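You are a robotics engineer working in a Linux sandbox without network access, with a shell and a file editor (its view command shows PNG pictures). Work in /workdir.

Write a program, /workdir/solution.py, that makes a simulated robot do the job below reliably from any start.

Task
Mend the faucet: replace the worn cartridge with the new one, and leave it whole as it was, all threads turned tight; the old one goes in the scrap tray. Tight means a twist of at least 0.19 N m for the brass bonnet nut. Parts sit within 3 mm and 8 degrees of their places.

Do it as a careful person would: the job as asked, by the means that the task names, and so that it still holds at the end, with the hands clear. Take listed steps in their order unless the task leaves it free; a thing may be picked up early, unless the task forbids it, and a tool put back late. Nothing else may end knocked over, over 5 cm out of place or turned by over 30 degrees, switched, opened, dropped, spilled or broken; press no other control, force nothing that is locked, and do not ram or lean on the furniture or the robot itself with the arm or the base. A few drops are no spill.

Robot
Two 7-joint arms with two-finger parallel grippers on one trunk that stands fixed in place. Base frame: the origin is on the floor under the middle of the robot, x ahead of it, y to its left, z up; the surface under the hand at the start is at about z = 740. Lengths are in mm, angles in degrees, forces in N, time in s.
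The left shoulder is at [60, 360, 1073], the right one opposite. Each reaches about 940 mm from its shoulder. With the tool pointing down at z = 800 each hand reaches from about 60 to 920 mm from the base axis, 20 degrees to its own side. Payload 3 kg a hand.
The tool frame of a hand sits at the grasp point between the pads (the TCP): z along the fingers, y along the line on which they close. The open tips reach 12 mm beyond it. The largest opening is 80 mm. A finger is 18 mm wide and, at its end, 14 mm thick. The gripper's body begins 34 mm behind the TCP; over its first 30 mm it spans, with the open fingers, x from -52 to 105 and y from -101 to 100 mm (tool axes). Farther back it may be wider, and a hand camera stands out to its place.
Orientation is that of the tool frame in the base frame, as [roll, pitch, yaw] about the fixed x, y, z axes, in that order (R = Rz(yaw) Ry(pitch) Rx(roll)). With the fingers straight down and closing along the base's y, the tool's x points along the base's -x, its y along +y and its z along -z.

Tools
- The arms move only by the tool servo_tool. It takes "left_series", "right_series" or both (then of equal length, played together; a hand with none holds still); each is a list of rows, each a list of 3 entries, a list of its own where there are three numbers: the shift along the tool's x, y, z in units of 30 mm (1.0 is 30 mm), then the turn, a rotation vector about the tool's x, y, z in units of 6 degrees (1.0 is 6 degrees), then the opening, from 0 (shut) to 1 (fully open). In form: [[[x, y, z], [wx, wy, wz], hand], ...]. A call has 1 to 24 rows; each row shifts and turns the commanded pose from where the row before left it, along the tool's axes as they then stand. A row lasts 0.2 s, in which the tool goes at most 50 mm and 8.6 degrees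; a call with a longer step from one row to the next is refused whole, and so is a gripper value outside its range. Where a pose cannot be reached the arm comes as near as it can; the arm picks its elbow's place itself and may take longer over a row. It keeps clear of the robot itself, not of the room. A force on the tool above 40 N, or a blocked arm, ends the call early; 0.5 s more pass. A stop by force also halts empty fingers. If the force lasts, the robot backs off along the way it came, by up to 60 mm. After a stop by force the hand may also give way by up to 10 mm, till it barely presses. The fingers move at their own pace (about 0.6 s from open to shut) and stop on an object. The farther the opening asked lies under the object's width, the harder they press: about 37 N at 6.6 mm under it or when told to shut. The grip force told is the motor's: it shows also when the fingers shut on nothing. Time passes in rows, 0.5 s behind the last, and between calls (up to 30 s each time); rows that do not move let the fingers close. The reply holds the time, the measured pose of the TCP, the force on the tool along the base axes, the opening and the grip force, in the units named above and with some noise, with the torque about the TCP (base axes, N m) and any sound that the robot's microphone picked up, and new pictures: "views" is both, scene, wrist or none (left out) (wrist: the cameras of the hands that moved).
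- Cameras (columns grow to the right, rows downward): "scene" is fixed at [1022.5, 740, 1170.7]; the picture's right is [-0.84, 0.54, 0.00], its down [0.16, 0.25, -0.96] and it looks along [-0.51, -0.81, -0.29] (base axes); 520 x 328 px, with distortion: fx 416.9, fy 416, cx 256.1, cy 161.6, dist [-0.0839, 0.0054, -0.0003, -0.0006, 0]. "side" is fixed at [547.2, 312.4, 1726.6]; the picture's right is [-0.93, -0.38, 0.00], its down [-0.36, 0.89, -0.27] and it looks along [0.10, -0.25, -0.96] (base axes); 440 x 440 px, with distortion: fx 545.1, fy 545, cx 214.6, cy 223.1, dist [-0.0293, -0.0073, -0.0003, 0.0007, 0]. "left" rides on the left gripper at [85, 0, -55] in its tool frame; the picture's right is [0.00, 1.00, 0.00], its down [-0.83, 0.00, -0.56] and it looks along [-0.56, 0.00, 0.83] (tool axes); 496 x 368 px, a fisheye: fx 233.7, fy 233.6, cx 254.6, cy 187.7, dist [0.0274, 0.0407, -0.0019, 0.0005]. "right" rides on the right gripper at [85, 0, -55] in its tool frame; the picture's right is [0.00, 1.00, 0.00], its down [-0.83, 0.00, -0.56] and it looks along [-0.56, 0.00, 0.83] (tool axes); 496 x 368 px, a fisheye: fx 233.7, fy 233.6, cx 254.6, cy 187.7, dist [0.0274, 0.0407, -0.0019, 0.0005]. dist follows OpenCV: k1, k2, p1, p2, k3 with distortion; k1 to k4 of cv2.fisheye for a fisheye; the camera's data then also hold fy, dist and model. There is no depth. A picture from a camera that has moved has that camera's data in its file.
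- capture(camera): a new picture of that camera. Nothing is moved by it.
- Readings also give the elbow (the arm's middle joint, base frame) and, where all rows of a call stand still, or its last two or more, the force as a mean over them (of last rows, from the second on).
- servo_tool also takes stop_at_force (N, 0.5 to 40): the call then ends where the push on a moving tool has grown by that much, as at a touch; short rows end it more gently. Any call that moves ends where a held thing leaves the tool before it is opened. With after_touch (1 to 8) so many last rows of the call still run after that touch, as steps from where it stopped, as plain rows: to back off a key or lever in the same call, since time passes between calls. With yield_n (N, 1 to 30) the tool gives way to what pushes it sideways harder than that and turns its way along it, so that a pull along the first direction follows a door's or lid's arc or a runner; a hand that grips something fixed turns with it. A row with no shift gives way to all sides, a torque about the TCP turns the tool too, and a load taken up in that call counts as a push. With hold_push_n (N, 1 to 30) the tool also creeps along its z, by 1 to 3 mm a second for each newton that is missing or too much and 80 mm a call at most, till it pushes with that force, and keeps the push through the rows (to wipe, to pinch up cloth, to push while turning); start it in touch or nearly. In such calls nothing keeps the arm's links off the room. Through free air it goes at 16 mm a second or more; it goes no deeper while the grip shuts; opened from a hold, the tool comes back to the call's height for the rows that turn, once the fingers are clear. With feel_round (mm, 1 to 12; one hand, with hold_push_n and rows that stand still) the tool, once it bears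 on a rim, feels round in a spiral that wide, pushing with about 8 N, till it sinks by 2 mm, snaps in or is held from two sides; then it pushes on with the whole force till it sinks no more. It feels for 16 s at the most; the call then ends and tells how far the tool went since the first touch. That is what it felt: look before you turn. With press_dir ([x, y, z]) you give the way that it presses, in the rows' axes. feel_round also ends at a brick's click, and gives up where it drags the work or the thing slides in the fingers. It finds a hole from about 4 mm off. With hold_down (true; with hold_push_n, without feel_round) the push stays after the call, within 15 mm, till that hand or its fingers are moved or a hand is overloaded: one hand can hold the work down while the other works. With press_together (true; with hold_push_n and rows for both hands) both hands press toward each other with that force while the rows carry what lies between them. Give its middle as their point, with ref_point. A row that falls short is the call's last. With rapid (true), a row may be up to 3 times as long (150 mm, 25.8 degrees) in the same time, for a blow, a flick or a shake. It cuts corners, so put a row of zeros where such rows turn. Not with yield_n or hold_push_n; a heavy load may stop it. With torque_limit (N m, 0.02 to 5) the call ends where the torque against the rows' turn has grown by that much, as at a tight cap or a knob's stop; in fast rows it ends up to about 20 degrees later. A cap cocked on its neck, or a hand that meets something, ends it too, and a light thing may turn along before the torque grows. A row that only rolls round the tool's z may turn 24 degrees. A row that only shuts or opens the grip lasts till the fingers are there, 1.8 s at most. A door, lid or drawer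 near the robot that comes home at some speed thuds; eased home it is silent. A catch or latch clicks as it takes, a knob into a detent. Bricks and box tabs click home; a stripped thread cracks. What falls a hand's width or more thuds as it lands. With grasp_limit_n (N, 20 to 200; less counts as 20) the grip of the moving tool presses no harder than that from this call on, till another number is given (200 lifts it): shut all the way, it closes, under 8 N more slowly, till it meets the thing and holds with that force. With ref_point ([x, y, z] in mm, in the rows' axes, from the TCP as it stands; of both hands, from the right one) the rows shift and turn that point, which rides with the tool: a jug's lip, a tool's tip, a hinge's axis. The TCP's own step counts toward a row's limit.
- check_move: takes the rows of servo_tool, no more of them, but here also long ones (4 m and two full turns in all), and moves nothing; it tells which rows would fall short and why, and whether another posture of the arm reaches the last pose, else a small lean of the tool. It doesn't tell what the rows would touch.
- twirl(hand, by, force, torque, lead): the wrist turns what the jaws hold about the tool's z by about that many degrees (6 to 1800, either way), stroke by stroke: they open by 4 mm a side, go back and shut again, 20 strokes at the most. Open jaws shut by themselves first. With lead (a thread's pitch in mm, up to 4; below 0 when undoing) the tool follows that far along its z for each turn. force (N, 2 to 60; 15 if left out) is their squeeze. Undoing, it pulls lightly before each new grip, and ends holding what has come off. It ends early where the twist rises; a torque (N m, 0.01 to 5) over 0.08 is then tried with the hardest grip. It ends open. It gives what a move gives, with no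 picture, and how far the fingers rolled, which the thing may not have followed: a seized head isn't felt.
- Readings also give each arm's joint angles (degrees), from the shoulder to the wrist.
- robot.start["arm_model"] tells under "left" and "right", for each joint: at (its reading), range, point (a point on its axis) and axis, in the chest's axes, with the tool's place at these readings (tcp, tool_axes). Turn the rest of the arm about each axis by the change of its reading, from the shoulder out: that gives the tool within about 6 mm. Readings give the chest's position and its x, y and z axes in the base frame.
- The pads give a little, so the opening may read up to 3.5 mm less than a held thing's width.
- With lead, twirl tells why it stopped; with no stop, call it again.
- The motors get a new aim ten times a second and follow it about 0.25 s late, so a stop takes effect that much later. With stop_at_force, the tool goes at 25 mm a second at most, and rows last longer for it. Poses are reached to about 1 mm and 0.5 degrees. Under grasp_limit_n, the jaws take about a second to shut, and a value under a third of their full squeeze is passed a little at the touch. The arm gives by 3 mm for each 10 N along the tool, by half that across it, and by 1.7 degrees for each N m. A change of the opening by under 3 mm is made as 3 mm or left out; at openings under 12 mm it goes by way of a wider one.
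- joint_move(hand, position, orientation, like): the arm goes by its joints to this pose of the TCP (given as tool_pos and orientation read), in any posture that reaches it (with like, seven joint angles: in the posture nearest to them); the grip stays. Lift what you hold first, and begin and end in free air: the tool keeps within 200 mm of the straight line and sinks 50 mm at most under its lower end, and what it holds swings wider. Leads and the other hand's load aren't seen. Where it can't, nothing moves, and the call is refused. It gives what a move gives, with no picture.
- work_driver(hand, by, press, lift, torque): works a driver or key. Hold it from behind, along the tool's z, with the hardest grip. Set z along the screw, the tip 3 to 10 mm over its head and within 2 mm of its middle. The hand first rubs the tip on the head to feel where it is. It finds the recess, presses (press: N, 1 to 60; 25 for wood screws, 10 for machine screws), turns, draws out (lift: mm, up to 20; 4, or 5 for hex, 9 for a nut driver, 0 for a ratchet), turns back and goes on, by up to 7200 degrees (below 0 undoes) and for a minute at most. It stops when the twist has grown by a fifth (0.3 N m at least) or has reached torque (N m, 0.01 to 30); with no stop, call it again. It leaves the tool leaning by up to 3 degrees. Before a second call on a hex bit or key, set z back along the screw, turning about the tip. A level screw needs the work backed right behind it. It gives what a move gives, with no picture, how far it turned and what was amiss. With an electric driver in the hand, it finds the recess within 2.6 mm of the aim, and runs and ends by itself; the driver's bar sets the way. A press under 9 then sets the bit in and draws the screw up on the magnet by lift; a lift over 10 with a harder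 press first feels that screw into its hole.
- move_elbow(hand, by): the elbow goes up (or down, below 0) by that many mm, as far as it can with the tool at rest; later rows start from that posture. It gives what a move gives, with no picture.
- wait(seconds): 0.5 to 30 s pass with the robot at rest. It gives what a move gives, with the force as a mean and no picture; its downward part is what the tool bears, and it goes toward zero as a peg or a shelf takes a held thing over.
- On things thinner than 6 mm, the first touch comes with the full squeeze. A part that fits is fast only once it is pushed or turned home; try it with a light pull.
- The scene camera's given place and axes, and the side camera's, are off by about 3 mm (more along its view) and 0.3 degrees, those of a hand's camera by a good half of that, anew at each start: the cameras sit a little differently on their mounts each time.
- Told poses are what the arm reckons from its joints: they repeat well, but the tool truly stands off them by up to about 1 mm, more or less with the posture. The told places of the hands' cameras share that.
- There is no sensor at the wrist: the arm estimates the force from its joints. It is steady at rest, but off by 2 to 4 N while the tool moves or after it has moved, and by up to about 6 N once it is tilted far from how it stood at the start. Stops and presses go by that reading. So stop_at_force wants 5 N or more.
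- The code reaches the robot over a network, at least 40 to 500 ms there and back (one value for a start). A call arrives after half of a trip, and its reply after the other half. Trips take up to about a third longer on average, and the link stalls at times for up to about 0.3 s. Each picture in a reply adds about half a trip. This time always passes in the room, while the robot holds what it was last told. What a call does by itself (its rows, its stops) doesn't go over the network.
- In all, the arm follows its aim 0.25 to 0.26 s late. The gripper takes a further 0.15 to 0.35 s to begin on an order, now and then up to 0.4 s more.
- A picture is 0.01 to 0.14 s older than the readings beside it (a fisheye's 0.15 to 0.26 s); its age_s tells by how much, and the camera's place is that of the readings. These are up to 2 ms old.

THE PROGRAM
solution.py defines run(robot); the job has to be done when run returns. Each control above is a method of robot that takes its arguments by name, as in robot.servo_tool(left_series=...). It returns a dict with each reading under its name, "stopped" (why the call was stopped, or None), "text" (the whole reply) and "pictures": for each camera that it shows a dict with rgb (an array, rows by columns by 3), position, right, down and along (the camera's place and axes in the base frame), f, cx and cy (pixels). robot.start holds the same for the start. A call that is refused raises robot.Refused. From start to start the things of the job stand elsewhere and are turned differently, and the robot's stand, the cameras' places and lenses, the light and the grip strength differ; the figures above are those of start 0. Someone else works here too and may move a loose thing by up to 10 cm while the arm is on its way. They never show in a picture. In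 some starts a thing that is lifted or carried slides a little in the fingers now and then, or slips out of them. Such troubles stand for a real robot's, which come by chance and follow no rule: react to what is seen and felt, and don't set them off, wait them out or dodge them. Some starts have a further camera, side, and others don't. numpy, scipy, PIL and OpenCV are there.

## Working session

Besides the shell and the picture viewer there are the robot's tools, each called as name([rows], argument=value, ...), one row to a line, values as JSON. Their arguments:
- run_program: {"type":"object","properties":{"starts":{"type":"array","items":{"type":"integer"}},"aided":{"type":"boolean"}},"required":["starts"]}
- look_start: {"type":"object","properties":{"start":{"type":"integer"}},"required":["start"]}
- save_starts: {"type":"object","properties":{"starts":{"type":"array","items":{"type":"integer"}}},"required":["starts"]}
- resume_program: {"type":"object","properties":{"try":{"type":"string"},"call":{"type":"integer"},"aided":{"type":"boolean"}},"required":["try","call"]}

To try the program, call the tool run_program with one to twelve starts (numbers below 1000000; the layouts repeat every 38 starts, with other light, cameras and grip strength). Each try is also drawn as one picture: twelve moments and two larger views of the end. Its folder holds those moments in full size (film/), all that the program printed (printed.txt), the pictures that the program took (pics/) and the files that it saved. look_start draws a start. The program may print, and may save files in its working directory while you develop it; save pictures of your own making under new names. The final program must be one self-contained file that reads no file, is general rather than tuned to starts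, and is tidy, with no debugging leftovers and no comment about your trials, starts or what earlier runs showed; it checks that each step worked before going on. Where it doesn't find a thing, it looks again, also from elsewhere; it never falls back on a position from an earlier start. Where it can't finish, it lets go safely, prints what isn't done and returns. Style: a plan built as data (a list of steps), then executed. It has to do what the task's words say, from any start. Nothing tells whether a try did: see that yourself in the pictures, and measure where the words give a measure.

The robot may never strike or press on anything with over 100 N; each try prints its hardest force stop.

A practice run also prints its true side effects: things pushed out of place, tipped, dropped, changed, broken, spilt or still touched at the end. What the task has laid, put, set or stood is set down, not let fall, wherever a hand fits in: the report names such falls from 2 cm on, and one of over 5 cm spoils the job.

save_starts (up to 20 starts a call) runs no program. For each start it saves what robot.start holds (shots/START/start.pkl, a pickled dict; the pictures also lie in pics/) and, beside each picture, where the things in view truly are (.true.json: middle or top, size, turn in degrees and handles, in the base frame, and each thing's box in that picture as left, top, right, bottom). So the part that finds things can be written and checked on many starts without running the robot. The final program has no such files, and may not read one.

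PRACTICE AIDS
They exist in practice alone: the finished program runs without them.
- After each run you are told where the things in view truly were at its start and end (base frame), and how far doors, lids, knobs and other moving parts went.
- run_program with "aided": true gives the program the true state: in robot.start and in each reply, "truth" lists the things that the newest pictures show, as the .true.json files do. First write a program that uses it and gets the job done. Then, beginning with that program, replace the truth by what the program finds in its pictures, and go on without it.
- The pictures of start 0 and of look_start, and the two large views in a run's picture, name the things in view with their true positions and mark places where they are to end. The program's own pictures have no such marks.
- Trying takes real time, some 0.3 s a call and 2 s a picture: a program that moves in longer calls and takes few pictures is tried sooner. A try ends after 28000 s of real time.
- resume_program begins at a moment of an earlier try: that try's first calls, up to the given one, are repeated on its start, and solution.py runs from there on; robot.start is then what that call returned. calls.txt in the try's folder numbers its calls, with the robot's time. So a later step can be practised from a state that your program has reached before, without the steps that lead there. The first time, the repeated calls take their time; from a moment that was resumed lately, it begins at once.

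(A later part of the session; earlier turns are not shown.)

```bash
cd /workdir; sed -n 760,1070p dev/core.py
```

```text
        for pos in [at_height(centre, TRAVEL_Z), at_height(centre, HIGH_Z), *(centre + circle(160, HIGH_Z, 4))]:
            for turn in self.sweep((-120, 0, 120)):
                self.spot(part, [self.look_from(pos, turn)])
                if part not in self.missing:
                    self.go(at_height(centre, self.arm.pos[2]))
                    return
        self.go(at_height(centre, HIGH_Z))
        raise Mishap(f"the {part.name} is not to be seen")

    def lose(self, part, why):
        self.bench.places.pop(part, None)
        self.missing.add(part)
        raise Mishap(f"the {part.name} {why}")

    def confirm(self, part, picture, half=8):
        """Checks in the picture that the part is at its place, and notes exactly where."""
        place = self.bench.places[part]
        score, foot = find_standing(picture, part, grid(place.foot, half, 0.7))
        if score < FOUND or span(foot - place.foot) > half + 1:
            self.lose(part, "is not where it should be")
        if not self.bench.on_faucet(part):
            self.bench.places[part] = Place(foot, place.yaw)
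        return foot

    def read_yaw(self, part):
        """Finds out from above which way the lever or a cartridge is turned."""
        self.rise()
        scores = np.zeros(360)
        for turn in self.sweep((-110, 0, 110)):
            picture = self.look_from(at_height(self.bench.places[part].foot, TRAVEL_Z), turn)
            if self.bench.follow(picture):
                scores[:] = 0
            read = dot_scores if part is LEVER else rib_scores
            scores += read(picture, self.confirm(part, picture), np.eye(3), np.arange(360.0))
        self.bench.places[part] = self.bench.places[part]._replace(yaw=peak_yaw(scores))

    def inspect(self, picture):
        """Measures how the held part sits in the jaws."""
        part, (tcp, axes) = self.hold.part, self.arm.measured()
        score, offset, pitch = find_held(picture, self.hold, tcp, axes)
        if score < FOUND:
            raise Mishap(f"the {part.name} sits askew in the jaws")
        part_axes = axes * [-1, 1, -1] @ upright_axes(0.0, -pitch)
        foot, yaw = tcp + part_axes @ offset, self.hold.yaw
        if part is LEVER:
            yaw = peak_yaw(dot_scores(picture, foot, part_axes, np.arange(360.0)))
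        elif part is NEW:
            yaw = 90.0 * np.argmax(rib_scores(picture, foot, part_axes, np.arange(0.0, 360.0, 90.0)))
        self.hold = Hold(part, offset, pitch, yaw)

    # handling

    def grip(self, part):
        """Shuts the jaws on the part at whose place the hand is."""
        self.arm.set_jaws(0)
        if not self.jaws_hold(part):
            self.arm.set_jaws(jaw_opening(part))
            self.lose(part, "did not come between the jaws")
        yaw = self.bench.places.pop(part).yaw - self.arm.heading
        self.hold = Hold(part, -part.grip * UP, self.arm.lean, part.jaw_step * np.round(yaw / part.jaw_step)
                         if part.jaw_step == 90 else yaw)

    def release(self, foot):
        """Opens the jaws on the held part, which stands on that foot."""
        hold, self.hold = self.hold, None
        self.bench.places[hold.part] = Place(foot, self.arm.heading + hold.yaw)
        self.arm.set_jaws(hold.part.width + 16)

    def held_foot(self):
        tcp, axes = self.arm.measured()
        return tcp + axes * [-1, 1, -1] @ upright_axes(0.0, -self.hold.pitch) @ self.hold.offset

    def centre_on(self, goal, where):
        """Shifts the hand in free air till the point that where gives is over the goal."""
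        for _ in range(3):
            miss = at_height(goal - where(), 0)
            if span(miss) < 0.25:
                return
            self.go(self.arm.pos + miss, rest=1)

    def reach_into_faucet(self, part, heading):
        """Brings the open jaws round a part that is on the faucet."""
        arm, foot = self.arm, self.bench.places[part].foot
        self.rise()
        arm.opening = jaw_opening(part)
        self.go(at_height(foot, TRAVEL_Z), heading, 0.0)
        self.come_down((foot, heading, 0.0), foot[2] + part.grip + 4)
        self.centre_on(foot, lambda: arm.reading("tool_pos"))
        self.go(at_height(arm.pos, foot[2] + part.grip), rest=1)

    def take_from_faucet(self, part):
        arm, (foot, yaw) = self.arm, self.bench.places[part]
        turns = arm.wrist_turn(foot, yaw + np.arange(0.0, 360.0, part.jaw_step))
        self.reach_into_faucet(part, arm.mid_heading(foot) + turns[np.abs(turns).argmin()])
        self.grip(part)
        self.go(arm.pos + 14 * UP, step=1.5)

    def take_from_bench(self, part):
        arm, bench = self.arm, self.bench

        def choose():
            if bench.places[part].yaw is None:
                self.read_yaw(part)
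            return bench.grasp_pose(part)

        arm.opening = jaw_opening(part)
        pose, _ = self.hover(choose)
        self.come_down(pose, bench.places[part].foot[2] + part.height + 26)
        before = pose[0] - at_height(pose[0], 0)
        pose = at_height(self.confirm(part, arm.look()), 0) + before, *pose[1:]
        self.go(self.along_fingers(arm.pos[2], pose))
        self.come_down(pose, pose[0][2])
        self.grip(part)

    def take(self, part):
        """Has the part in the jaws, clear of the bench."""
        if self.hold and self.hold.part is not part:
            self.set_down(self.bench.parking_pose)
        if not self.hold:
            if self.bench.places[part].yaw is None and self.bench.on_faucet(part):
                self.read_yaw(part)
            (self.take_from_faucet if self.bench.on_faucet(part) else self.take_from_bench)(part)
        self.rise()

    def set_down(self, choose):
        """Stands the held part where choose says, and checks that it stays there."""
        part = self.hold.part
        for _ in range(3):
            before = self.hold
            pose, picture = self.hover(lambda: choose(self.hold))
            self.inspect(picture)
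            if abs(self.hold.pitch - before.pitch) < 3 and np.linalg.norm(self.hold.offset - before.offset) < 3:
                break
        self.come_down(pose, pose[0][2] + 6)
        self.feel_down(self.along_fingers(pose[0][2] - 7, pose), step=2.0)
        foot = self.held_foot()
        self.release(at_height(foot, TRAY_Z if inside(foot, self.bench.tray, TRAY_HALF) else BENCH_Z))
        self.go(self.along_fingers(self.arm.pos[2] + 50), rest=1)
        self.confirm(part, self.arm.look(), 12)

    def bring_to_faucet(self, part):
        """Holds the part upright over the faucet, turned as it has to go in."""
        arm, faucet = self.arm, self.bench.faucet
        for _ in range(6):
            self.take(part)
            turn = arm.wrist_turn(faucet.foot, faucet.yaw - self.hold.yaw)
            if part.jaw_step == 15:
                turn = np.clip(turn, -WRIST_PLAY, WRIST_PLAY)
            heading = arm.mid_heading(faucet.foot) + turn
            tcp = faucet.foot - upright_axes(heading) @ self.hold.offset
            spare = arm.spare_reach(at_height(tcp, part.seat + part.grip), tool_axes(heading, self.hold.pitch))
            if abs(turn) > WRIST_PLAY + 5 or abs(self.hold.pitch) > 9 or spare < -1:
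                self.set_down(self.bench.parking_pose)
                continue
            self.go(at_height(tcp, TRAVEL_Z), heading, self.hold.pitch, rest=1)
            self.inspect(arm.look())
            skew = wrap(faucet.yaw - self.hold.yaw - heading) * (part.jaw_step > 15)
            if abs(skew) < 8 and abs(self.hold.pitch - arm.lean) < 3:
                self.go(None, heading + skew, self.hold.pitch)
                return
        raise Mishap(f"the {part.name} does not stay straight in the jaws")

    def lower_onto_faucet(self, part):
        """Lowers the held part till it rests near its seat, trying round about where it catches."""
        arm, axis = self.arm, self.bench.faucet.foot

        def tcp_for(foot_z):
            return at_height(arm.pos, foot_z - self.hold.offset[2])

        self.bring_to_faucet(part)
        self.centre_on(axis, self.held_foot)
        self.feel_down(tcp_for(part.entry + 3))
        for shift in [*np.zeros((2, 3)), *circle(0.8, 0, 6), *circle(1.6, 0, 8)]:
            self.centre_on(axis + shift, self.held_foot)
            self.feel_down(tcp_for(part.seat - 6), step=2.5)
            if self.held_foot()[2] < part.seat + part.slack:
                return
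            self.go(arm.pos + 4 * UP)
        raise Mishap(f"the {part.name} does not go onto the faucet")

    def check_seated(self, part):
        """Lets go of the part on the faucet, and checks from above that it sits in its seat."""
        if self.hold:
            self.release(self.bench.seat(part).foot)
        self.go(at_height(self.arm.pos, min(self.arm.pos[2] + 50, TRAVEL_Z)), rest=1)
        self.confirm(part, self.arm.look(), 2.5)

    # the steps

    def recover(self):
        """Notes a part that has left the jaws, and finds whatever is missing."""
        if self.hold and not self.jaws_hold(self.hold.part):
            self.missing.add(self.hold.part)
            self.hold = None
            self.arm.set_jaws(80)
        for part in list(self.missing):
            self.search(part)

    def lay_aside(self, part):
        if self.hold or self.bench.on_faucet(part):
            self.take(part)
            self.set_down(self.bench.parking_pose)

    def scrap(self, part):
        if not self.bench.in_tray(part):
            self.take(part)
            self.set_down(self.bench.tray_pose)

    def fit(self, part):
        self.lower_onto_faucet(part)
        if part.push:
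            self.go(self.arm.pos - (part.slack + part.push / 2) * UP, step=1.2, stop_at_force=part.push)
        self.check_seated(part)

    def unscrew(self, part):
        """Turns the nut back stroke by stroke, till a light pull lifts it."""
        arm = self.arm
        if self.hold or not self.bench.on_faucet(part):
            return
        middle = arm.mid_heading(self.bench.faucet.foot)
        self.reach_into_faucet(part, middle - 125)
        for _ in range(10):
            self.grip(part)
            height = arm.reading("tool_pos")[2]
            self.go(arm.pos + 1.5 * UP)
            self.go(None, middle + 125, turn=16, torque_limit=1.0)
            self.go(at_height(arm.pos, height + 6), step=1.5, rest=1)
            risen = arm.reading("tool_pos")[2] - height
            if risen > 4.5:
                return
            self.go(at_height(self.bench.faucet.foot, height + 1))
            self.release(self.held_foot())
            self.go(None, middle - 125, turn=22)
        raise Mishap("the nut does not come off")

    def tighten(self, part):
        """Screws the nut down stroke by stroke, the last stretch in small steps, till it is tight."""
        arm = self.arm
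        middle = arm.mid_heading(self.bench.faucet.foot)
        self.reach_into_faucet(part, middle + 125)
        for _ in range(10):
            self.grip(part)
            self.go(arm.pos - 1.5 * UP)
            while arm.heading > middle - 124:
                twist = arm.reading("torque")[2]
                if twist > TIGHT:
                    self.check_seated(part)
                    return
                if twist > TIGHT / 3:
                    self.go(None, arm.heading - 1.5, rest=1)
                else:
                    self.go(None, max(arm.heading - 130, middle - 125), turn=5.5, torque_limit=TIGHT / 3)
            height = arm.reading("tool_pos")[2]
            self.go(at_height(self.bench.faucet.foot, height))
            self.release(self.held_foot())
            self.go(None, middle + 125, turn=22)
        raise Mishap("the nut does not get tight")

    def put_on(self, part):
        self.lower_onto_faucet(part)
        self.release(at_height(self.bench.faucet.foot, self.held_foot()[2]))

    def withdraw(self):
        self.rise()
        self.go(self.arm.nearest_reachable(at_height(self.arm.pos, HIGH_Z), 30))

    def let_go_safely(self):
        if self.hold and self.jaws_hold(self.hold.part):
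            self.set_down(self.bench.parking_pose)
        self.hold = None
        if self.bench:
            self.withdraw()


PLAN = [
    ("find the faucet, the tray and the new cartridge", Job.survey),
    ("take off the lever", Job.lay_aside, LEVER),
    ("take off the dome", Job.lay_aside, DOME),
    ("unscrew the nut", Job.unscrew, NUT),
    ("take off the nut", Job.lay_aside, NUT),
    ("take off the ring", Job.lay_aside, RING),
    ("put the worn cartridge in the tray", Job.scrap, WORN),
    ("push in the new cartridge", Job.fit, NEW),
    ("put the ring back", Job.fit, RING),
    ("put the nut back", Job.put_on, NUT),
    ("tighten the nut", Job.tighten, NUT),
    ("push the dome back on", Job.fit, DOME),
    ("push the lever back on", Job.fit, LEVER),
    ("take the hand away", Job.withdraw),
]


def run(robot):
    job = Job(robot)
    for index, (words, step, *parts) in enumerate(PLAN):
        for _ in range(4):
            try:
                job.recover()
                step(job, *parts)
                break
            except (Mishap, robot.Refused) as mishap:
                print(f"While trying to {words}: {mishap}.")
        else:
            try:
                job.let_go_safely()
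            except (Mishap, robot.Refused) as mishap:
                print(f"While letting go: {mishap}.")
            print("Not done:", "; ".join(words for words, *_ in PLAN[index:]) + ".")
            return
    print("The faucet is mended.")
```

```bash
cd /workdir; cat dev/wrap.py dev/an.py dev/data.py; cat t16.py; cat t17.py; ls runs; ls runs/022_start0 | head
```

```text
"""Development wrapper: records calls and traces the core."""
import sys,pickle,time,traceback,functools
sys.path.insert(0,'/workdir/dev')
import numpy as np, core
np.set_printoptions(precision=2,suppress=True,linewidth=220)
LOG={'calls':[],'trace':[]}; T=open('trace.txt','w') if __name__!='__main__' else None
def short(x):
    if isinstance(x,core.Part): return x.name
    if isinstance(x,core.Hold): return f'Hold({x.part.name},{x.offset},p{x.pitch:.1f},y{x.yaw:.1f})'
    if isinstance(x,core.Picture): return f'pic{getattr(x,"n","")}'
    if isinstance(x,(core.Job,core.Bench,core.Arm)) or callable(x): return ''
    if isinstance(x,np.ndarray): return str(x) if x.size<13 else f'arr{x.shape}'
    if isinstance(x,(float,np.floating)): return f'{x:.2f}'
    if isinstance(x,(tuple,list)): return '('+', '.join(map(short,x))+')'
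    return str(x)
def note(s): T.write(f'[{len(LOG["calls"])}] {s}\n'); T.flush()
class Proxy:
    def __init__(s,robot): s.r=robot; s.Refused=robot.Refused; s.start=robot.start; LOG['start']=robot.start
    def __getattr__(s,name):
        f=getattr(s.r,name)
        def call(**k):
            try: rep=f(**k)
            except s.r.Refused as e: LOG['calls'].append((name,k,{'refused':str(e)})); note(f'REFUSED {e}'); raise
            slim={a:b for a,b in rep.items() if a!='pictures'}; slim['pictures']={c:{a:b for a,b in p.items() if a!='rgb'} for c,p in rep.get('pictures',{}).items()}
            LOG['calls'].append((name,k,slim))
            if name=='servo_tool':
                side='left' if 'left_series' in k else 'right'; g=lambda n:rep[f'{side}_{n}']
                heard=[l for l in rep['text'].split('\n') if 'heard' in l]
                note(f"   mv{len(k[side+'_series'])} t{rep['time_s']} {g('tool_pos')} {g('orientation')} F{g('wrist_force')} Tz{g('torque')[2]} g{g('finger_gap')} { {a:round(float(b),2) for a,b in k.items() if 'series' not in a} or ''} {'STOP '+rep['stopped'][:110] if rep['stopped'] else ''} {heard or ''}")
            return rep
        return call
def traced(owner,name,before=False):
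    f=getattr(owner,name)
    @functools.wraps(f)
    def g(*a,**k):
        if before: note(f'> {name} {short(a)}')
        t=time.process_time(); r=f(*a,**k); dt=time.process_time()-t
        if not before: note(f'{name} {short(a)} -> {short(r)}'+(f' {dt:.1f}s' if dt>0.5 else '')); LOG['trace'].append((len(LOG['calls']),name,[getattr(x,'n',x) if isinstance(x,core.Picture) else x for x in a if isinstance(x,(core.Part,core.Hold,core.Picture))],r))
        return r
    setattr(owner,name,g)
def install():
    look=core.Arm.look
    def look2(self): p=look(self); p.n=len(LOG['calls']); LOG.setdefault('mount',{})[p.n]=(self.side,self.mount.copy(),self.measured()); return p
    core.Arm.look=look2
    for n in ('find_standing','find_held','find_tray','find_faucet','measure_faucet','find_leaflet','peak_yaw'): traced(core,n)
    for n in ('best_pose','follow'): traced(core.Bench,n)
    for n in ('take','set_down','grip','release','search','read_yaw','lower_onto_faucet','check_seated'): traced(core.Job,n,True)
    ins=core.Job.inspect
    def ins2(self,*a): ins(self,*a); note(short(self.hold))
    core.Job.inspect=ins2
    def pr(*a): s=' '.join(map(str,a)); note('PRINT '+s); print(f'[{len(LOG["calls"])}]',s[:200])
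    core.print=pr
    init=core.Job.__init__
    def init2(self,r): init(self,r); LOG['job']=self
    core.Job.__init__=init2
def run(robot,steps=None,extra=None):
    install()
    def mark(words,step):
        def g(job,*a): note('STEP '+words); return step(job,*a)
        return g
    core.PLAN[:]=[(w,mark(w,s),*p) for w,s,*p in (core.PLAN if steps is None else core.PLAN[:steps])+(extra or [])]
    try: core.run(Proxy(robot))
    except Exception: note(traceback.format_exc()); print(traceback.format_exc()[-600:])
    finally:
        j=LOG.pop('job',None)
        if j and j.bench: LOG['bench']={k:v for k,v in vars(j.bench).items() if k!='arm'}; LOG['side']=j.arm.side
        pickle.dump(LOG,open('log.pkl','wb'))
import sys,pickle,glob,os,cv2,numpy as np
sys.path.insert(0,'/workdir'); sys.path.insert(0,'/workdir/dev')
import core
from core import *
from mont import mont
np.set_printoptions(precision=2,suppress=True,linewidth=200)
NAMES={'lever':'faucet lever','dome':'chrome dome','nut':'brass bonnet nut','ring':'limit ring','new cartridge':'new cartridge','worn cartridge':'worn cartridge'}
PARTS={p.name:p for p in (LEVER,DOME,NUT,RING,NEW,WORN)}
class Run:
    def __init__(s,d):
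        s.d=d if os.path.isdir(d) else glob.glob(f'/workdir/runs/{d}')[0]; s.L=pickle.load(open(s.d+'/log.pkl','rb')); s.name=os.path.basename(s.d); s.start=int(s.name.split('start')[1])
    def pic(s,n,final=True):
        side,mount,tool=s.L['mount'][n]; data=dict(s.L['calls'][n-1][2]['pictures'][side]); data['rgb']=cv2.imread(s.file(n))[:,:,::-1].copy()
        if final and side==s.L.get('side'): mount=s.L['mount'][max(s.L['mount'])][1]
        p=Picture(data,mount); p.tool=tool; p.n=n; return p
    def file(s,n):
        fs=sorted((f for f in glob.glob(s.d+'/pics/*.png') if int(os.path.basename(f).split('_')[0])>0),key=lambda f:int(os.path.basename(f).split('_')[0])); ns=sorted(s.L['mount'])
        return fs[len(fs)-len(ns)+ns.index(n)]
    def truth(s,n,name):
        for t in s.L['calls'][n-1][2].get('truth') or []:
            if t['name']==NAMES.get(name,name) and 'centre' in t: return t
    def trace(s,name): return [(n,a,r) for n,k,a,r in s.L['trace'] if k==name]
def runs(*pats): return [Run(d) for p in pats for d in sorted(glob.glob(f'/workdir/runs/{p}_start*'),key=lambda d:int(d.split('start')[-1])) if os.path.exists(d+'/log.pkl')]
def crop(p,pts,size=300,col=None,margin=1.3):
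    uv=p.project(pts); lo=uv.min(0); hi=uv.max(0); cc=(lo+hi)/2; z=size/(hi-lo).max()/margin
    im=cv2.warpAffine(p.rgb[:,:,::-1],np.float32([[z,0,size/2-z*cc[0]],[0,z,size/2-z*cc[1]]]),(size,size),flags=cv2.INTER_CUBIC); im=np.clip(im*1.3,0,255).astype(np.uint8)
    for i,q in enumerate((uv-cc)*z+size/2): cv2.circle(im,tuple(np.round(q).astype(int)),1,(0,255,0) if col is None else col[i],-1)
    return im
def held_points(p,part,off,pitch):
    tcp,axes=p.tool; A=axes*[-1,1,-1]@upright_axes(0.,-pitch); foot=tcp+A@off
    return foot,A,foot+outline(part)[0]@(A*[-1,-1,1]).T
import pickle,glob,sys,numpy as np
sys.path.insert(0,'/workdir'); sys.path.insert(0,'/workdir/dev')
from layouts import things,lay
from mont import mont
np.set_printoptions(precision=2,suppress=True,linewidth=200)
def logs(*runs):
    out=[]
    for r in runs:
        for f in glob.glob(f'/workdir/runs/{r:03d}_start*/**/log.pkl',recursive=True):
            s=int(f.split('_start')[1].split('/')[0]); out.append((s,f))
    for s,f in sorted(out): yield s,pickle.load(open(f,'rb'))
from dev.an import *
r=Run('022_start0'); ims=[];lab=[]; print(np.load('cal0.npy'))
for n,a,(sc,off,pitch) in r.trace('find_held'):
    part=PARTS[a[1].part.name]; p=r.pic(n); foot,A,P=held_points(p,part,off,pitch); t=r.truth(n,part.name)
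    print(n,part.name,round(sc,2),off,round(pitch,2),foot,t and (t['centre'],t['foot_top_z'],t['yaw'],t['tilt']))
    if part is NEW and len(ims)<4:
        rib=np.array(list(product([-2,0,2],[-19.2],[2,8,14,20,24]))); R=np.concatenate([rib@upright_axes(y).T for y in (0.,180.,270.)])@A.T+foot
        ims.append(crop(p,np.r_[P,R],450,[(0,255,0)]*len(P)+[(0,0,255)]*len(R))); lab.append(n)
mont(ims,4,'view/a.png',lab)
from dev.an import *
r=Run('022_start0'); print(r.L['calls'][4][2].keys()); print(r.L['calls'][4][2]['pictures'])
for n in sorted(r.L['mount'])[3:30]:
    p=r.pic(n); tcp,axes=p.tool; loc=(p.told[0]-tcp)@axes; M=p.told[1]@axes; rep=r.L['calls'][n-1][2]
    print(n,loc,np.degrees(np.arctan2(-M[2,0],M[2,2])).round(2),np.degrees(M[2,1]).round(2),np.array(rep.get('right_tool_pos',tcp))-tcp, end=' | ' if n%2 else '\n')
003_start0
004_start0
005_start0
006_start0
007_start0
008_start0
009_start0
010_start0
011_start0
012_start0
013_start0
014_start0
015_start0
016_start0
017_start0
018_start0
019_start0
020_start1
020_start10
020_start11
020_start15
020_start17
020_start19
020_start2
020_start20
020_start27
020_start28
020_start31
020_start7
021_start0
022_start0
calls.txt
film
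film.png
log.pkl
pics
printed.txt
solution.py
trace.txt
```

```bash
cd /workdir; python t17.py; cut -c1-220 runs/022_start0/trace.txt | sed -n 1,150p
```

```text
dict_keys(['stopped', 'text', 'taken', 'truth', 'pictures'])
{'left': {'position': array([ 541.8,   32.1, 1105. ]), 'right': array([-0.75,  0.66, -0.  ]), 'down': array([0.54, 0.62, 0.56]), 'along': array([ 0.37,  0.42, -0.83]), 'f': 233.7, 'cx': 254.6, 'cy': 187.7, 'fy': 233.6, 'dist': array([ 0.03,  0.04, -0.  ,  0.  ]), 'model': 'fisheye', 'age_s': 0.185}}
14 [ 84.78  -0.34 -55.1 ] 34.2 0.03 [0. 0. 0.]
16 [ 84.88  -0.08 -54.7 ] 34.19 0.01 [0. 0. 0.]
18 [ 84.7    0.   -54.74] 34.15 0.05 [0. 0. 0.]
20 [ 84.96   0.63 -54.8 ] 34.17 0.0 [0. 0. 0.]
22 [ 85.06   0.45 -54.8 ] 34.19 -0.09 [0. 0. 0.]
24 [ 85.4    0.12 -54.6 ] 34.25 -0.06 [0. 0. 0.]
26 [ 85.37  -0.15 -54.9 ] 34.24 -0.05 [0. 0. 0.]
37 [ 84.43   0.05 -54.3 ] 34.14 0.04 [0. 0. 0.] | 39 [ 84.74   0.58 -54.75] 34.22 0.05 [0. 0. 0.] | 41 [ 84.37   0.1  -54.8 ] 34.15 0.09 [0. 0. 0.] | 47 [ 84.8    0.22 -54.58] 34.16 0.02 [0. 0. 0.] | 59 [ 85.45  -0.29 -54.55] 34.3 0.01 [0. 0. 0.] | 65 [ 85.68  -0.38 -55.05] 34.23 -0.02 [0. 0. 0.] | 107 [ 84.84  -0.66 -54.55] 34.23 -0.04 [0. 0. 0.] | 109 [ 84.87  -0.31 -54.75] 34.24 0.01 [0. 0. 0.] | 111 [ 84.88  -0.58 -55.09] 34.21 0.0 [0. 0. 0.] | 117 [ 85.13  -0.24 -54.85] 34.26 -0.03 [0. 0. 0.] | 129 [ 85.     0.46 -54.65] 34.24 -0.02 [0. 0. 0.] | 135 [ 85.16   0.62 -54.95] 34.12 -0.1 [0. 0. 0.] | 147 [ 84.71  -0.08 -55.1 ] 34.16 -0.09 [0. 0. 0.] | 149 [ 84.62   0.3  -54.8 ] 34.16 0.03 [0. 0. 0.] | 155 [ 84.7    0.28 -54.9 ] 34.14 -0.03 [0. 0. 0.] | 158 [ 85.68   0.01 -54.85] 34.22 -0.08 [0. 0. 0.]
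160 [ 84.75   0.27 -54.9 ] 34.14 -0.05 [0. 0. 0.]
162 [ 84.92  -0.43 -54.65] 34.23 0.07 [0. 0. 0.]
165 [ 85.3    0.25 -54.95] 34.17 -0.02 [0. 0. 0.] | 168 [ 85.5   -0.   -54.45] 34.18 -0.06 [0. 0. 0.]
[0] STEP find the faucet, the tray and the new cartridge
[1]    mv1 t1.0 [636.0, -248.7, 1099.6] [180.0, -0.1, -180.0] F[0.8, 1.2, -0.9] Tz-0.03 g80.0   
[2]    mv8 t3.5 [399.7, -360.4, 1119.8] [179.9, 0.1, -135.0] F[1.3, 1.5, 0.8] Tz0.09 g80.0   
[3]    mv1 t4.6 [483.2, 204.4, 1050.1] [180.0, -0.1, 180.0] F[-1.6, -1.1, -1.8] Tz-0.09 g80.0   
[4]    mv9 t7.2 [598.1, 96.4, 1050.0] [-179.9, 0.1, -131.2] F[-1.3, -1.1, -0.6] Tz-0.06 g80.0   
[6]    mv17 t11.9 [598.4, 96.7, 1049.9] [-179.7, 0.0, 108.8] F[-1.8, -2.8, 0.4] Tz-0.01 g80.0   
[8]    mv17 t16.5 [598.1, 96.9, 1049.8] [179.9, 0.1, -11.2] F[-1.5, -1.8, -2.1] Tz0.0 g80.0   
[9] find_faucet ((pic5, pic7, pic9), [598.  96. 740.]) -> (0.27, ([617.5 -60.    0. ], 45.00)) 0.8s
[9] find_tray ((pic5, pic7, pic9), [598.  96. 740.], 150) -> (0.79, ([602. 104. 740.], 28.00))
[10]    mv2 t18.8 [597.8, 96.9, 1100.2] [179.8, 0.0, -11.2] F[0.4, -3.9, -2.2] Tz-0.06 g80.0   
[11]    mv19 t23.4 [399.7, 361.1, 1120.3] [-179.8, 0.1, 135.0] F[1.9, -1.1, -1.0] Tz0.05 g80.0   
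[12]    mv1 t24.5 [399.8, -360.2, 1119.8] [179.8, 0.0, -135.1] F[0.8, 0.7, -0.6] Tz0.07 g80.0   
[13]    mv22 t29.7 [618.2, -60.8, 1049.4] [-179.9, 0.2, 23.2] F[0.6, 1.3, 1.0] Tz0.09 g80.0   
[15]    mv6 t32.1 [617.6, -60.7, 935.5] [-179.9, 0.2, 23.2] F[0.3, 0.9, 0.5] Tz0.04 g80.0   
[17]    mv9 t35.2 [617.9, -60.2, 935.5] [-179.9, 0.3, -28.7] F[1.6, 0.1, -0.7] Tz0.04 g80.0   
[19]    mv9 t38.2 [617.8, -60.4, 934.9] [-180.0, 0.2, -81.0] F[1.2, 1.2, 0.4] Tz-0.01 g80.0   
[21]    mv9 t41.5 [617.9, -60.4, 935.3] [179.7, 0.0, -132.7] F[-0.4, 0.3, -0.4] Tz0.0 g80.0   
[23]    mv9 t44.5 [618.1, -60.1, 935.2] [179.9, -0.2, 175.1] F[-0.3, 0.3, 0.2] Tz-0.03 g80.0   
[25]    mv9 t47.5 [618.0, -60.7, 935.4] [179.9, -0.2, 123.0] F[1.1, 0.8, -1.3] Tz0.14 g80.0   
[26] measure_faucet ((pic14, pic16, pic18, pic20, pic22, pic24, pic26), ([617.5 -60.    0. ], 45.00)) -> (([617.81 -60.02   0.  ], 44.76), [-0.72  0.53  0.46  0.04 -0.02 -0.03])
[26] find_leaflet ((pic5, pic7, pic9, pic14, pic16, pic18, pic20, pic22, pic24, pic26), [617.81 -60.02   0.  ]) -> ([ 740.43 -131.28  821.37], [-0.62  0.61  0.5 ]) 0.6s
[26] find_standing (pic14, new cartridge, arr(108364, 3)) -> (0.63, [455.06 -23.93 740.  ])
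[26] find_standing (pic16, new cartridge, arr(108364, 3)) -> (0.64, [455.02 -24.2  740.  ])
[26] find_standing (pic18, new cartridge, arr(108364, 3)) -> (0.55, [455.38 -24.61 740.  ])
[26] find_standing (pic20, new cartridge, arr(108364, 3)) -> (0.72, [454.89 -24.79 740.  ])
[26] find_standing (pic22, new cartridge, arr(108364, 3)) -> (0.76, [455.05 -24.54 740.  ])
[26] find_standing (pic24, new cartridge, arr(108364, 3)) -> (0.22, [826.1  144.22 740.  ])
[26] find_standing (pic26, new cartridge, arr(108364, 3)) -> (0.78, [454.88 -25.   740.  ])
[26] STEP take off the lever
[26] > take (, lever)
[27]    mv13 t52.9 [618.0, -60.3, 935.2] [179.9, -0.1, -135.4] F[0.5, 0.7, -0.1] Tz0.07 g68.1   
[28]    mv2 t54.1 [618.0, -61.0, 886.2] [179.9, -0.1, -135.4] F[-0.4, 1.1, 1.1] Tz0.07 g68.1   
[29]    mv2 t55.4 [617.6, -59.4, 886.1] [179.9, -0.1, -135.4] F[-0.6, -0.3, 0.0] Tz0.09 g68.1   
[30]    mv2 t56.5 [617.9, -60.7, 886.0] [179.9, -0.1, -135.4] F[-0.7, -0.2, -0.4] Tz0.13 g68.1   
[31]    mv2 t57.7 [617.5, -59.3, 886.1] [179.9, -0.1, -135.4] F[0.5, 0.1, -0.3] Tz0.05 g68.1   
[32]    mv2 t58.9 [617.6, -59.2, 882.1] [179.9, -0.1, -135.4] F[-0.6, 0.6, 1.7] Tz0.19 g68.1   
[32] > grip (, lever)
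[33]    mv1 t60.9 [617.6, -59.3, 882.1] [179.9, -0.1, -135.4] F[-0.1, 0.6, 0.8] Tz0.21 g44.6   
[34]    mv10 t63.8 [617.6, -59.8, 895.9] [179.9, -0.1, -135.4] F[2.2, 0.3, -1.2] Tz0.09 g44.6   
[35]    mv2 t65.0 [617.4, -59.7, 935.2] [179.9, -0.2, -135.4] F[1.0, 1.2, -1.8] Tz0.12 g44.6   
[35] > set_down (, )
[35] best_pose (, lever, arr(3108, 3), arr(3108,), arr(3108,), arr(3108,), 28) -> ([ 497.81 -144.02  761.  ], 134.76, 0.00)
[36]    mv13 t68.4 [497.5, -144.8, 935.6] [179.9, 0.0, -45.7] F[1.4, 2.0, -0.6] Tz0.04 g44.6   
[37] find_tray ((pic37), [602. 104. 740.], 0) -> (0.66, ([584.  98. 740.], 116.00))
[37] find_tray ((pic37), [602. 104. 740.], 130) -> (0.66, ([584.  98. 740.], 116.00))
[37] find_standing (pic37, new cartridge, arr(13, 13, 3)) -> (0.48, [455.72 -24.73 740.  ])
[37] follow (, pic37) -> True
[37] best_pose (, lever, arr(3108, 3), arr(3108,), arr(3108,), arr(3108,), 28) -> ([ 497.81 -144.02  761.  ], 134.76, 0.00)
[38]    mv2 t70.4 [497.6, -144.5, 934.9] [179.9, -0.1, -45.2] F[1.0, 0.8, -0.6] Tz0.0 g44.6   
[39] find_tray ((pic39), [584.  98. 740.], 0) -> (0.67, ([594. 116. 740.], 20.00))
[39] find_tray ((pic39), [584.  98. 740.], 130) -> (0.65, ([584.  98. 740.], 116.00))
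[39] find_standing (pic39, new cartridge, arr(13, 13, 3)) -> (0.50, [455.25 -25.04 740.  ])
[39] follow (, pic39) -> False
[39] find_held (pic39, Hold(lever,[ -0.  -0. -21.],p0.0,y0.0), [ 497.6 -144.5  934.9], [[ 0.7  -0.71 -0.  ]
 [-0.71 -0.7  -0.  ]
 [ 0.    0.   -1.  ]]) -> (0.54, [  1.29   0.62 -20.54], 3.49) 0.5s
[39] peak_yaw (arr(360,)) -> 0.84
[39] Hold(lever,[  1.29   0.62 -20.54],p3.5,y0.8)
[39] best_pose (, lever, arr(3108, 3), arr(3108,), arr(3108,), arr(3108,), 28) -> ([ 499.16 -144.5   760.54], 134.76, 3.49)
[40]    mv2 t72.7 [506.5, -152.2, 935.0] [179.9, 3.4, -45.6] F[0.2, 1.2, -1.0] Tz-0.01 g44.6   
[41] find_tray ((pic41), [584.  98. 740.], 0) -> (0.64, ([592. 118. 740.], 28.00))
[41] find_tray ((pic41), [584.  98. 740.], 130) -> (0.63, ([584. 100. 740.], 116.00))
[41] find_standing (pic41, new cartridge, arr(13, 13, 3)) -> (0.52, [455.69 -24.59 740.  ])
[41] follow (, pic41) -> False
[41] find_held (pic41, Hold(lever,[  1.29   0.62 -20.54],p3.5,y0.8), [ 506.5 -152.2  935. ], [[ 0.7  -0.71 -0.04]
 [-0.71 -0.7   0.04]
 [-0.06  0.   -1.  ]]) -> (0.52, [  1.48   0.28 -20.51], 3.55) 0.6s
[41] peak_yaw (arr(360,)) -> 359.86
[41] Hold(lever,[  1.48   0.28 -20.51],p3.5,y359.9)
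[42]    mv3 t75.4 [503.0, -148.7, 855.7] [179.9, 3.4, -45.6] F[0.7, 1.8, -0.3] Tz0.04 g44.6   
[43]    mv23 t80.7 [499.4, -144.9, 766.4] [179.9, 3.5, -45.5] F[0.2, -0.7, 0.0] Tz-0.03 g44.6 {'stop_at_force': 7.0}  
[44]    mv7 t82.7 [499.4, -145.2, 761.2] [179.8, 3.4, -45.6] F[2.7, 1.0, 0.5] Tz0.04 g44.6 {'stop_at_force': 7.0} STOP stopped in row 6 (right hand): the force on the tool changed by as much as was asked; the commanded p
[44] > release (, [ 498.15 -144.42  740.  ])
[45]    mv1 t84.1 [498.2, -144.4, 761.3] [179.8, 3.4, -45.5] F[1.0, 1.2, -0.3] Tz0.02 g60.7   
[46]    mv3 t85.5 [500.6, -146.7, 811.2] [-179.7, 3.5, -45.5] F[0.2, 2.0, -1.9] Tz-0.01 g60.7   
[47] find_standing (pic47, lever, arr(35, 35, 3)) -> (0.45, [ 498.3  -144.43  740.  ])
[47] STEP take off the dome
[47] > take (, dome)
[48]    mv4 t87.6 [506.2, -152.8, 935.2] [-179.6, 3.4, -45.5] F[0.5, 1.2, -0.9] Tz0.01 g60.7   
[49]    mv8 t90.0 [617.3, -59.6, 935.0] [179.9, 0.1, -105.1] F[1.2, 0.8, -1.0] Tz0.02 g77.7   
[50]    mv3 t91.3 [617.3, -60.0, 852.4] [179.9, 0.2, -104.9] F[0.6, 1.1, 0.9] Tz0.07 g77.7   
[51]    mv2 t92.5 [616.6, -59.7, 852.2] [-180.0, 0.2, -104.9] F[0.9, 0.5, -0.7] Tz0.02 g77.7   
[52]    mv2 t93.7 [618.1, -60.0, 852.3] [-180.0, 0.2, -104.9] F[0.5, 1.0, 0.6] Tz0.01 g77.7   
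[53]    mv2 t94.9 [618.1, -59.9, 852.4] [-180.0, 0.2, -104.9] F[0.5, 0.8, 0.7] Tz0.01 g77.7   
[54]    mv2 t96.1 [618.5, -60.0, 848.4] [-180.0, 0.2, -104.9] F[1.0, 0.3, 0.5] Tz0.06 g77.7   
[54] > grip (, dome)
[55]    mv1 t98.0 [618.5, -60.0, 848.4] [179.9, 0.2, -104.9] F[0.6, 0.2, 0.6] Tz0.08 g55.7   
[56]    mv10 t100.8 [618.2, -59.7, 862.0] [179.9, 0.2, -104.9] F[-0.3, 0.2, -2.0] Tz0.0 g55.7   ['heard: pop']
[57]    mv3 t102.2 [618.1, -60.5, 934.3] [179.9, 0.1, -104.9] F[0.4, 1.8, -1.2] Tz-0.03 g55.9   
[57] > set_down (, )
[57] best_pose (, dome, arr(2448, 3), arr(2448,), arr(2448,), arr(2448,), 28) -> ([ 545.81 -192.02  778.  ], -45.24, 0.00)
[58]    mv17 t106.5 [544.9, -192.2, 934.7] [179.8, -0.1, 135.2] F[1.1, 3.1, -0.7] Tz0.03 g55.9   
[59] find_standing (pic59, lever, arr(13, 13, 3)) -> (0.53, [ 498.3  -144.11  740.  ])
[59] follow (, pic59) -> False
[59] find_held (pic59, Hold(dome,[ -0.  -0. -38.],p0.0,y-30.0), [ 544.9 -192.2  934.7], [[-0.71  0.7   0.  ]
 [ 0.7   0.71  0.  ]
 [ 0.    0.   -1.  ]]) -> (0.61, [ -0.74  -0.15 -37.87], -0.46) 0.9s
[59] Hold(dome,[ -0.74  -0.15 -37.87],p-0.5,y-30.0)
[60]    mv2 t109.0 [544.5, -192.2, 872.3] [179.8, -0.1, 134.8] F[1.2, 0.1, -0.5] Tz0.0 g55.9   
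[61]    mv23 t114.4 [545.2, -191.7, 782.5] [179.9, -0.1, 134.8] F[0.5, 0.0, 1.7] Tz0.02 g55.9 {'stop_at_force': 7.0}  
[62]    mv7 t116.3 [545.5, -191.7, 778.4] [180.0, 0.1, 134.7] F[-0.7, -0.5, -0.3] Tz-0.01 g55.9 {'stop_at_force': 7.0} STOP stopped in row 6 (right hand): the force on the tool changed by as much as was asked; the comman
[62] > release (, [ 545.13 -191.54  740.  ])
[63]    mv1 t117.7 [545.6, -191.6, 778.4] [180.0, 0.1, 134.7] F[-0.4, -0.2, -0.4] Tz-0.02 g70.8   
[64]    mv3 t119.0 [545.3, -192.0, 827.9] [180.0, 0.1, 134.7] F[1.6, 0.8, -1.2] Tz0.0 g70.8   
[65] find_standing (pic65, dome, arr(35, 35, 3)) -> (0.67, [ 544.95 -191.48  740.  ])
[65] STEP unscrew the nut
[66]    mv4 t121.1 [545.4, -192.0, 934.8] [180.0, 0.1, 134.8] F[1.5, 1.1, -1.2] Tz0.01 g70.8   
[67]    mv5 t123.7 [616.8, -61.7, 936.6] [179.9, -0.3, 128.6] F[1.2, 0.4, -0.9] Tz0.05 g70.8   
[68]    mv3 t125.8 [616.6, -59.2, 849.2] [179.9, -0.2, 128.6] F[0.7, 0.6, -0.2] Tz0.11 g70.8   
[69]    mv2 t127.0 [618.3, -60.4, 849.3] [179.9, -0.2, 128.6] F[0.7, 1.4, 0.4] Tz0.14 g70.8   
[70]    mv2 t128.2 [617.5, -59.9, 849.1] [179.9, -0.2, 128.6] F[1.1, 0.9, 0.3] Tz0.08 g70.8   
[71]    mv2 t129.5 [618.4, -60.5, 849.2] [180.0, -0.2, 128.6] F[0.9, 0.9, -0.5] Tz0.07 g70.8   
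[72]    mv2 t130.7 [618.1, -60.4, 845.1] [179.9, -0.2, 128.6] F[0.0, -0.5, 0.3] Tz0.05 g70.8   
[72] > grip (, nut)
[73]    mv1 t132.6 [618.3, -60.1, 845.2] [179.9, -0.2, 128.6] F[2.4, 2.2, 0.5] Tz0.01 g48.8   
[74]    mv1 t133.6 [618.3, -60.1, 845.2] [179.9, -0.2, 128.6] F[0.6, 0.3, -1.1] Tz0.03 g48.8   
[75]    mv16 t137.6 [618.1, -60.3, 846.5] [180.0, 0.0, 18.5] F[0.8, 2.6, -0.4] Tz-0.01 g48.8 {'torque_limit': 1.0}  
[76]    mv5 t139.4 [618.1, -60.3, 846.5] [180.0, 0.0, 18.4] F[5.8, 5.4, -12.4] Tz0.01 g48.8   
[77]    mv1 t140.4 [618.1, -60.3, 846.5] [180.0, 0.0, 18.3] F[3.1, 2.0, -2.3] Tz0.02 g48.8   
[77] > release (, [618.1 -60.3 814.5])
[78]    mv1 t142.2 [618.1, -60.3, 846.5] [180.0, 0.0, 18.3] F[0.6, 1.6, -0.6] Tz-0.06 g63.7   
[79]    mv12 t145.3 [616.7, -60.3, 847.0] [179.7, -0.4, 128.2] F[1.3, 0.7, -0.7] Tz-0.05 g63.7   
[79] > grip (, nut)
[80]    mv1 t147.2 [617.6, -59.2, 847.0] [179.7, -0.3, 128.6] F[4.2, 1.8, -0.2] Tz0.0 g49.2   
[81]    mv1 t148.3 [617.6, -59.2, 847.0] [179.7, -0.3, 128.6] F[5.2, 2.2, -2.5] Tz0.01 g49.2   
[82]    mv16 t152.4 [619.7, -59.8, 848.3] [179.9, -0.1, 19.2] F[9.0, 2.1, -2.2] Tz-0.1 g49.2 {'torque_limit': 1.0}  
[83]    mv5 t154.4 [619.7, -59.7, 848.3] [-180.0, -0.2, 19.2] F[11.2, 2.2, -12.4] Tz-0.1 g49.2   
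[84]    mv1 t155.3 [619.7, -59.7, 848.3] [-180.0, -0.2, 19.2] F[11.3, 3.0, -6.6] Tz-0.03 g49.2   
[84] > release (, [619.81 -59.66 816.3 ])
[85]    mv1 t157.0 [619.7, -59.5, 848.4] [180.0, -0.2, 19.0] F[0.4, -1.0, -0.2] Tz-0.06 g63.2   
[86]    mv12 t160.2 [617.2, -59.7, 848.6] [179.8, -0.5, 128.4] F[0.4, 1.2, -0.2] Tz0.12 g63.2   
[86] > grip (, nut)
[87]    mv1 t162.1 [617.7, -59.1, 849.4] [179.7, -0.4, 128.8] F[2.2, 2.7, 0.6] Tz0.03 g48.1   
[88]    mv1 t163.1 [617.7, -59.1, 849.4] [179.7, -0.4, 128.8] F[3.8, 3.6, -3.7] Tz0.04 g48.1   
[89]    mv16 t167.1 [619.2, -59.8, 850.4] [-179.8, -0.3, 19.1] F[6.4, 2.0, -3.3] Tz0.08 g47.8 {'torque_limit': 1.0}  
[90]    mv5 t168.8 [618.7, -59.9, 850.5] [-180.0, -0.3, 19.0] F[10.7, 4.0, -15.9] Tz0.05 g47.6   
[91]    mv1 t169.8 [618.7, -59.9, 850.5] [-179.9, -0.3, 19.0] F[6.7, 1.6, -5.8] Tz0.03 g47.6   
[91] > release (, [618.84 -59.79 818.5 ])
[92]    mv1 t171.6 [618.8, -59.9, 850.5] [-179.9, -0.3, 19.2] F[-0.4, 0.4, -1.5] Tz0.05 g63.7   
[93]    mv12 t174.8 [617.0, -60.5, 851.7] [180.0, -0.3, 128.4] F[2.0, 0.1, -1.2] Tz0.05 g63.7   
[93] > grip (, nut)
[94]    mv1 t176.7 [617.9, -59.7, 851.8] [179.9, -0.3, 128.8] F[5.5, 1.6, -0.2] Tz0.07 g49.0   
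[95]    mv1 t177.7 [617.9, -59.7, 851.8] [179.9, -0.3, 128.8] F[7.3, 2.6, -4.3] Tz0.06 g49.0   
[96]    mv16 t181.6 [618.9, -59.7, 853.3] [-180.0, -0.1, 19.0] F[8.0, 1.4, -3.6] Tz0.0 g49.0 {'torque_limit': 1.0}  
[97]    mv5 t183.4 [618.8, -59.7, 853.4] [-179.8, 0.0, 19.2] F[12.7, 4.0, -15.4] Tz0.09 g49.0   
[98]    mv1 t184.6 [618.8, -59.7, 853.3] [-179.8, 0.0, 19.1] F[9.2, 1.8, -5.7] Tz0.08 g49.0   
[98] > release (, [618.76 -59.59 821.3 ])
[99]    mv1 t186.4 [618.8, -59.6, 853.4] [-179.8, 0.0, 19.2] F[1.1, 1.0, -1.1] Tz0.04 g63.9   
[100]    mv12 t189.7 [616.8, -60.0, 853.7] [179.8, -0.4, 128.7] F[1.4, 0.3, -0.6] Tz0.03 g63.9   
[100] > grip (, nut)
```

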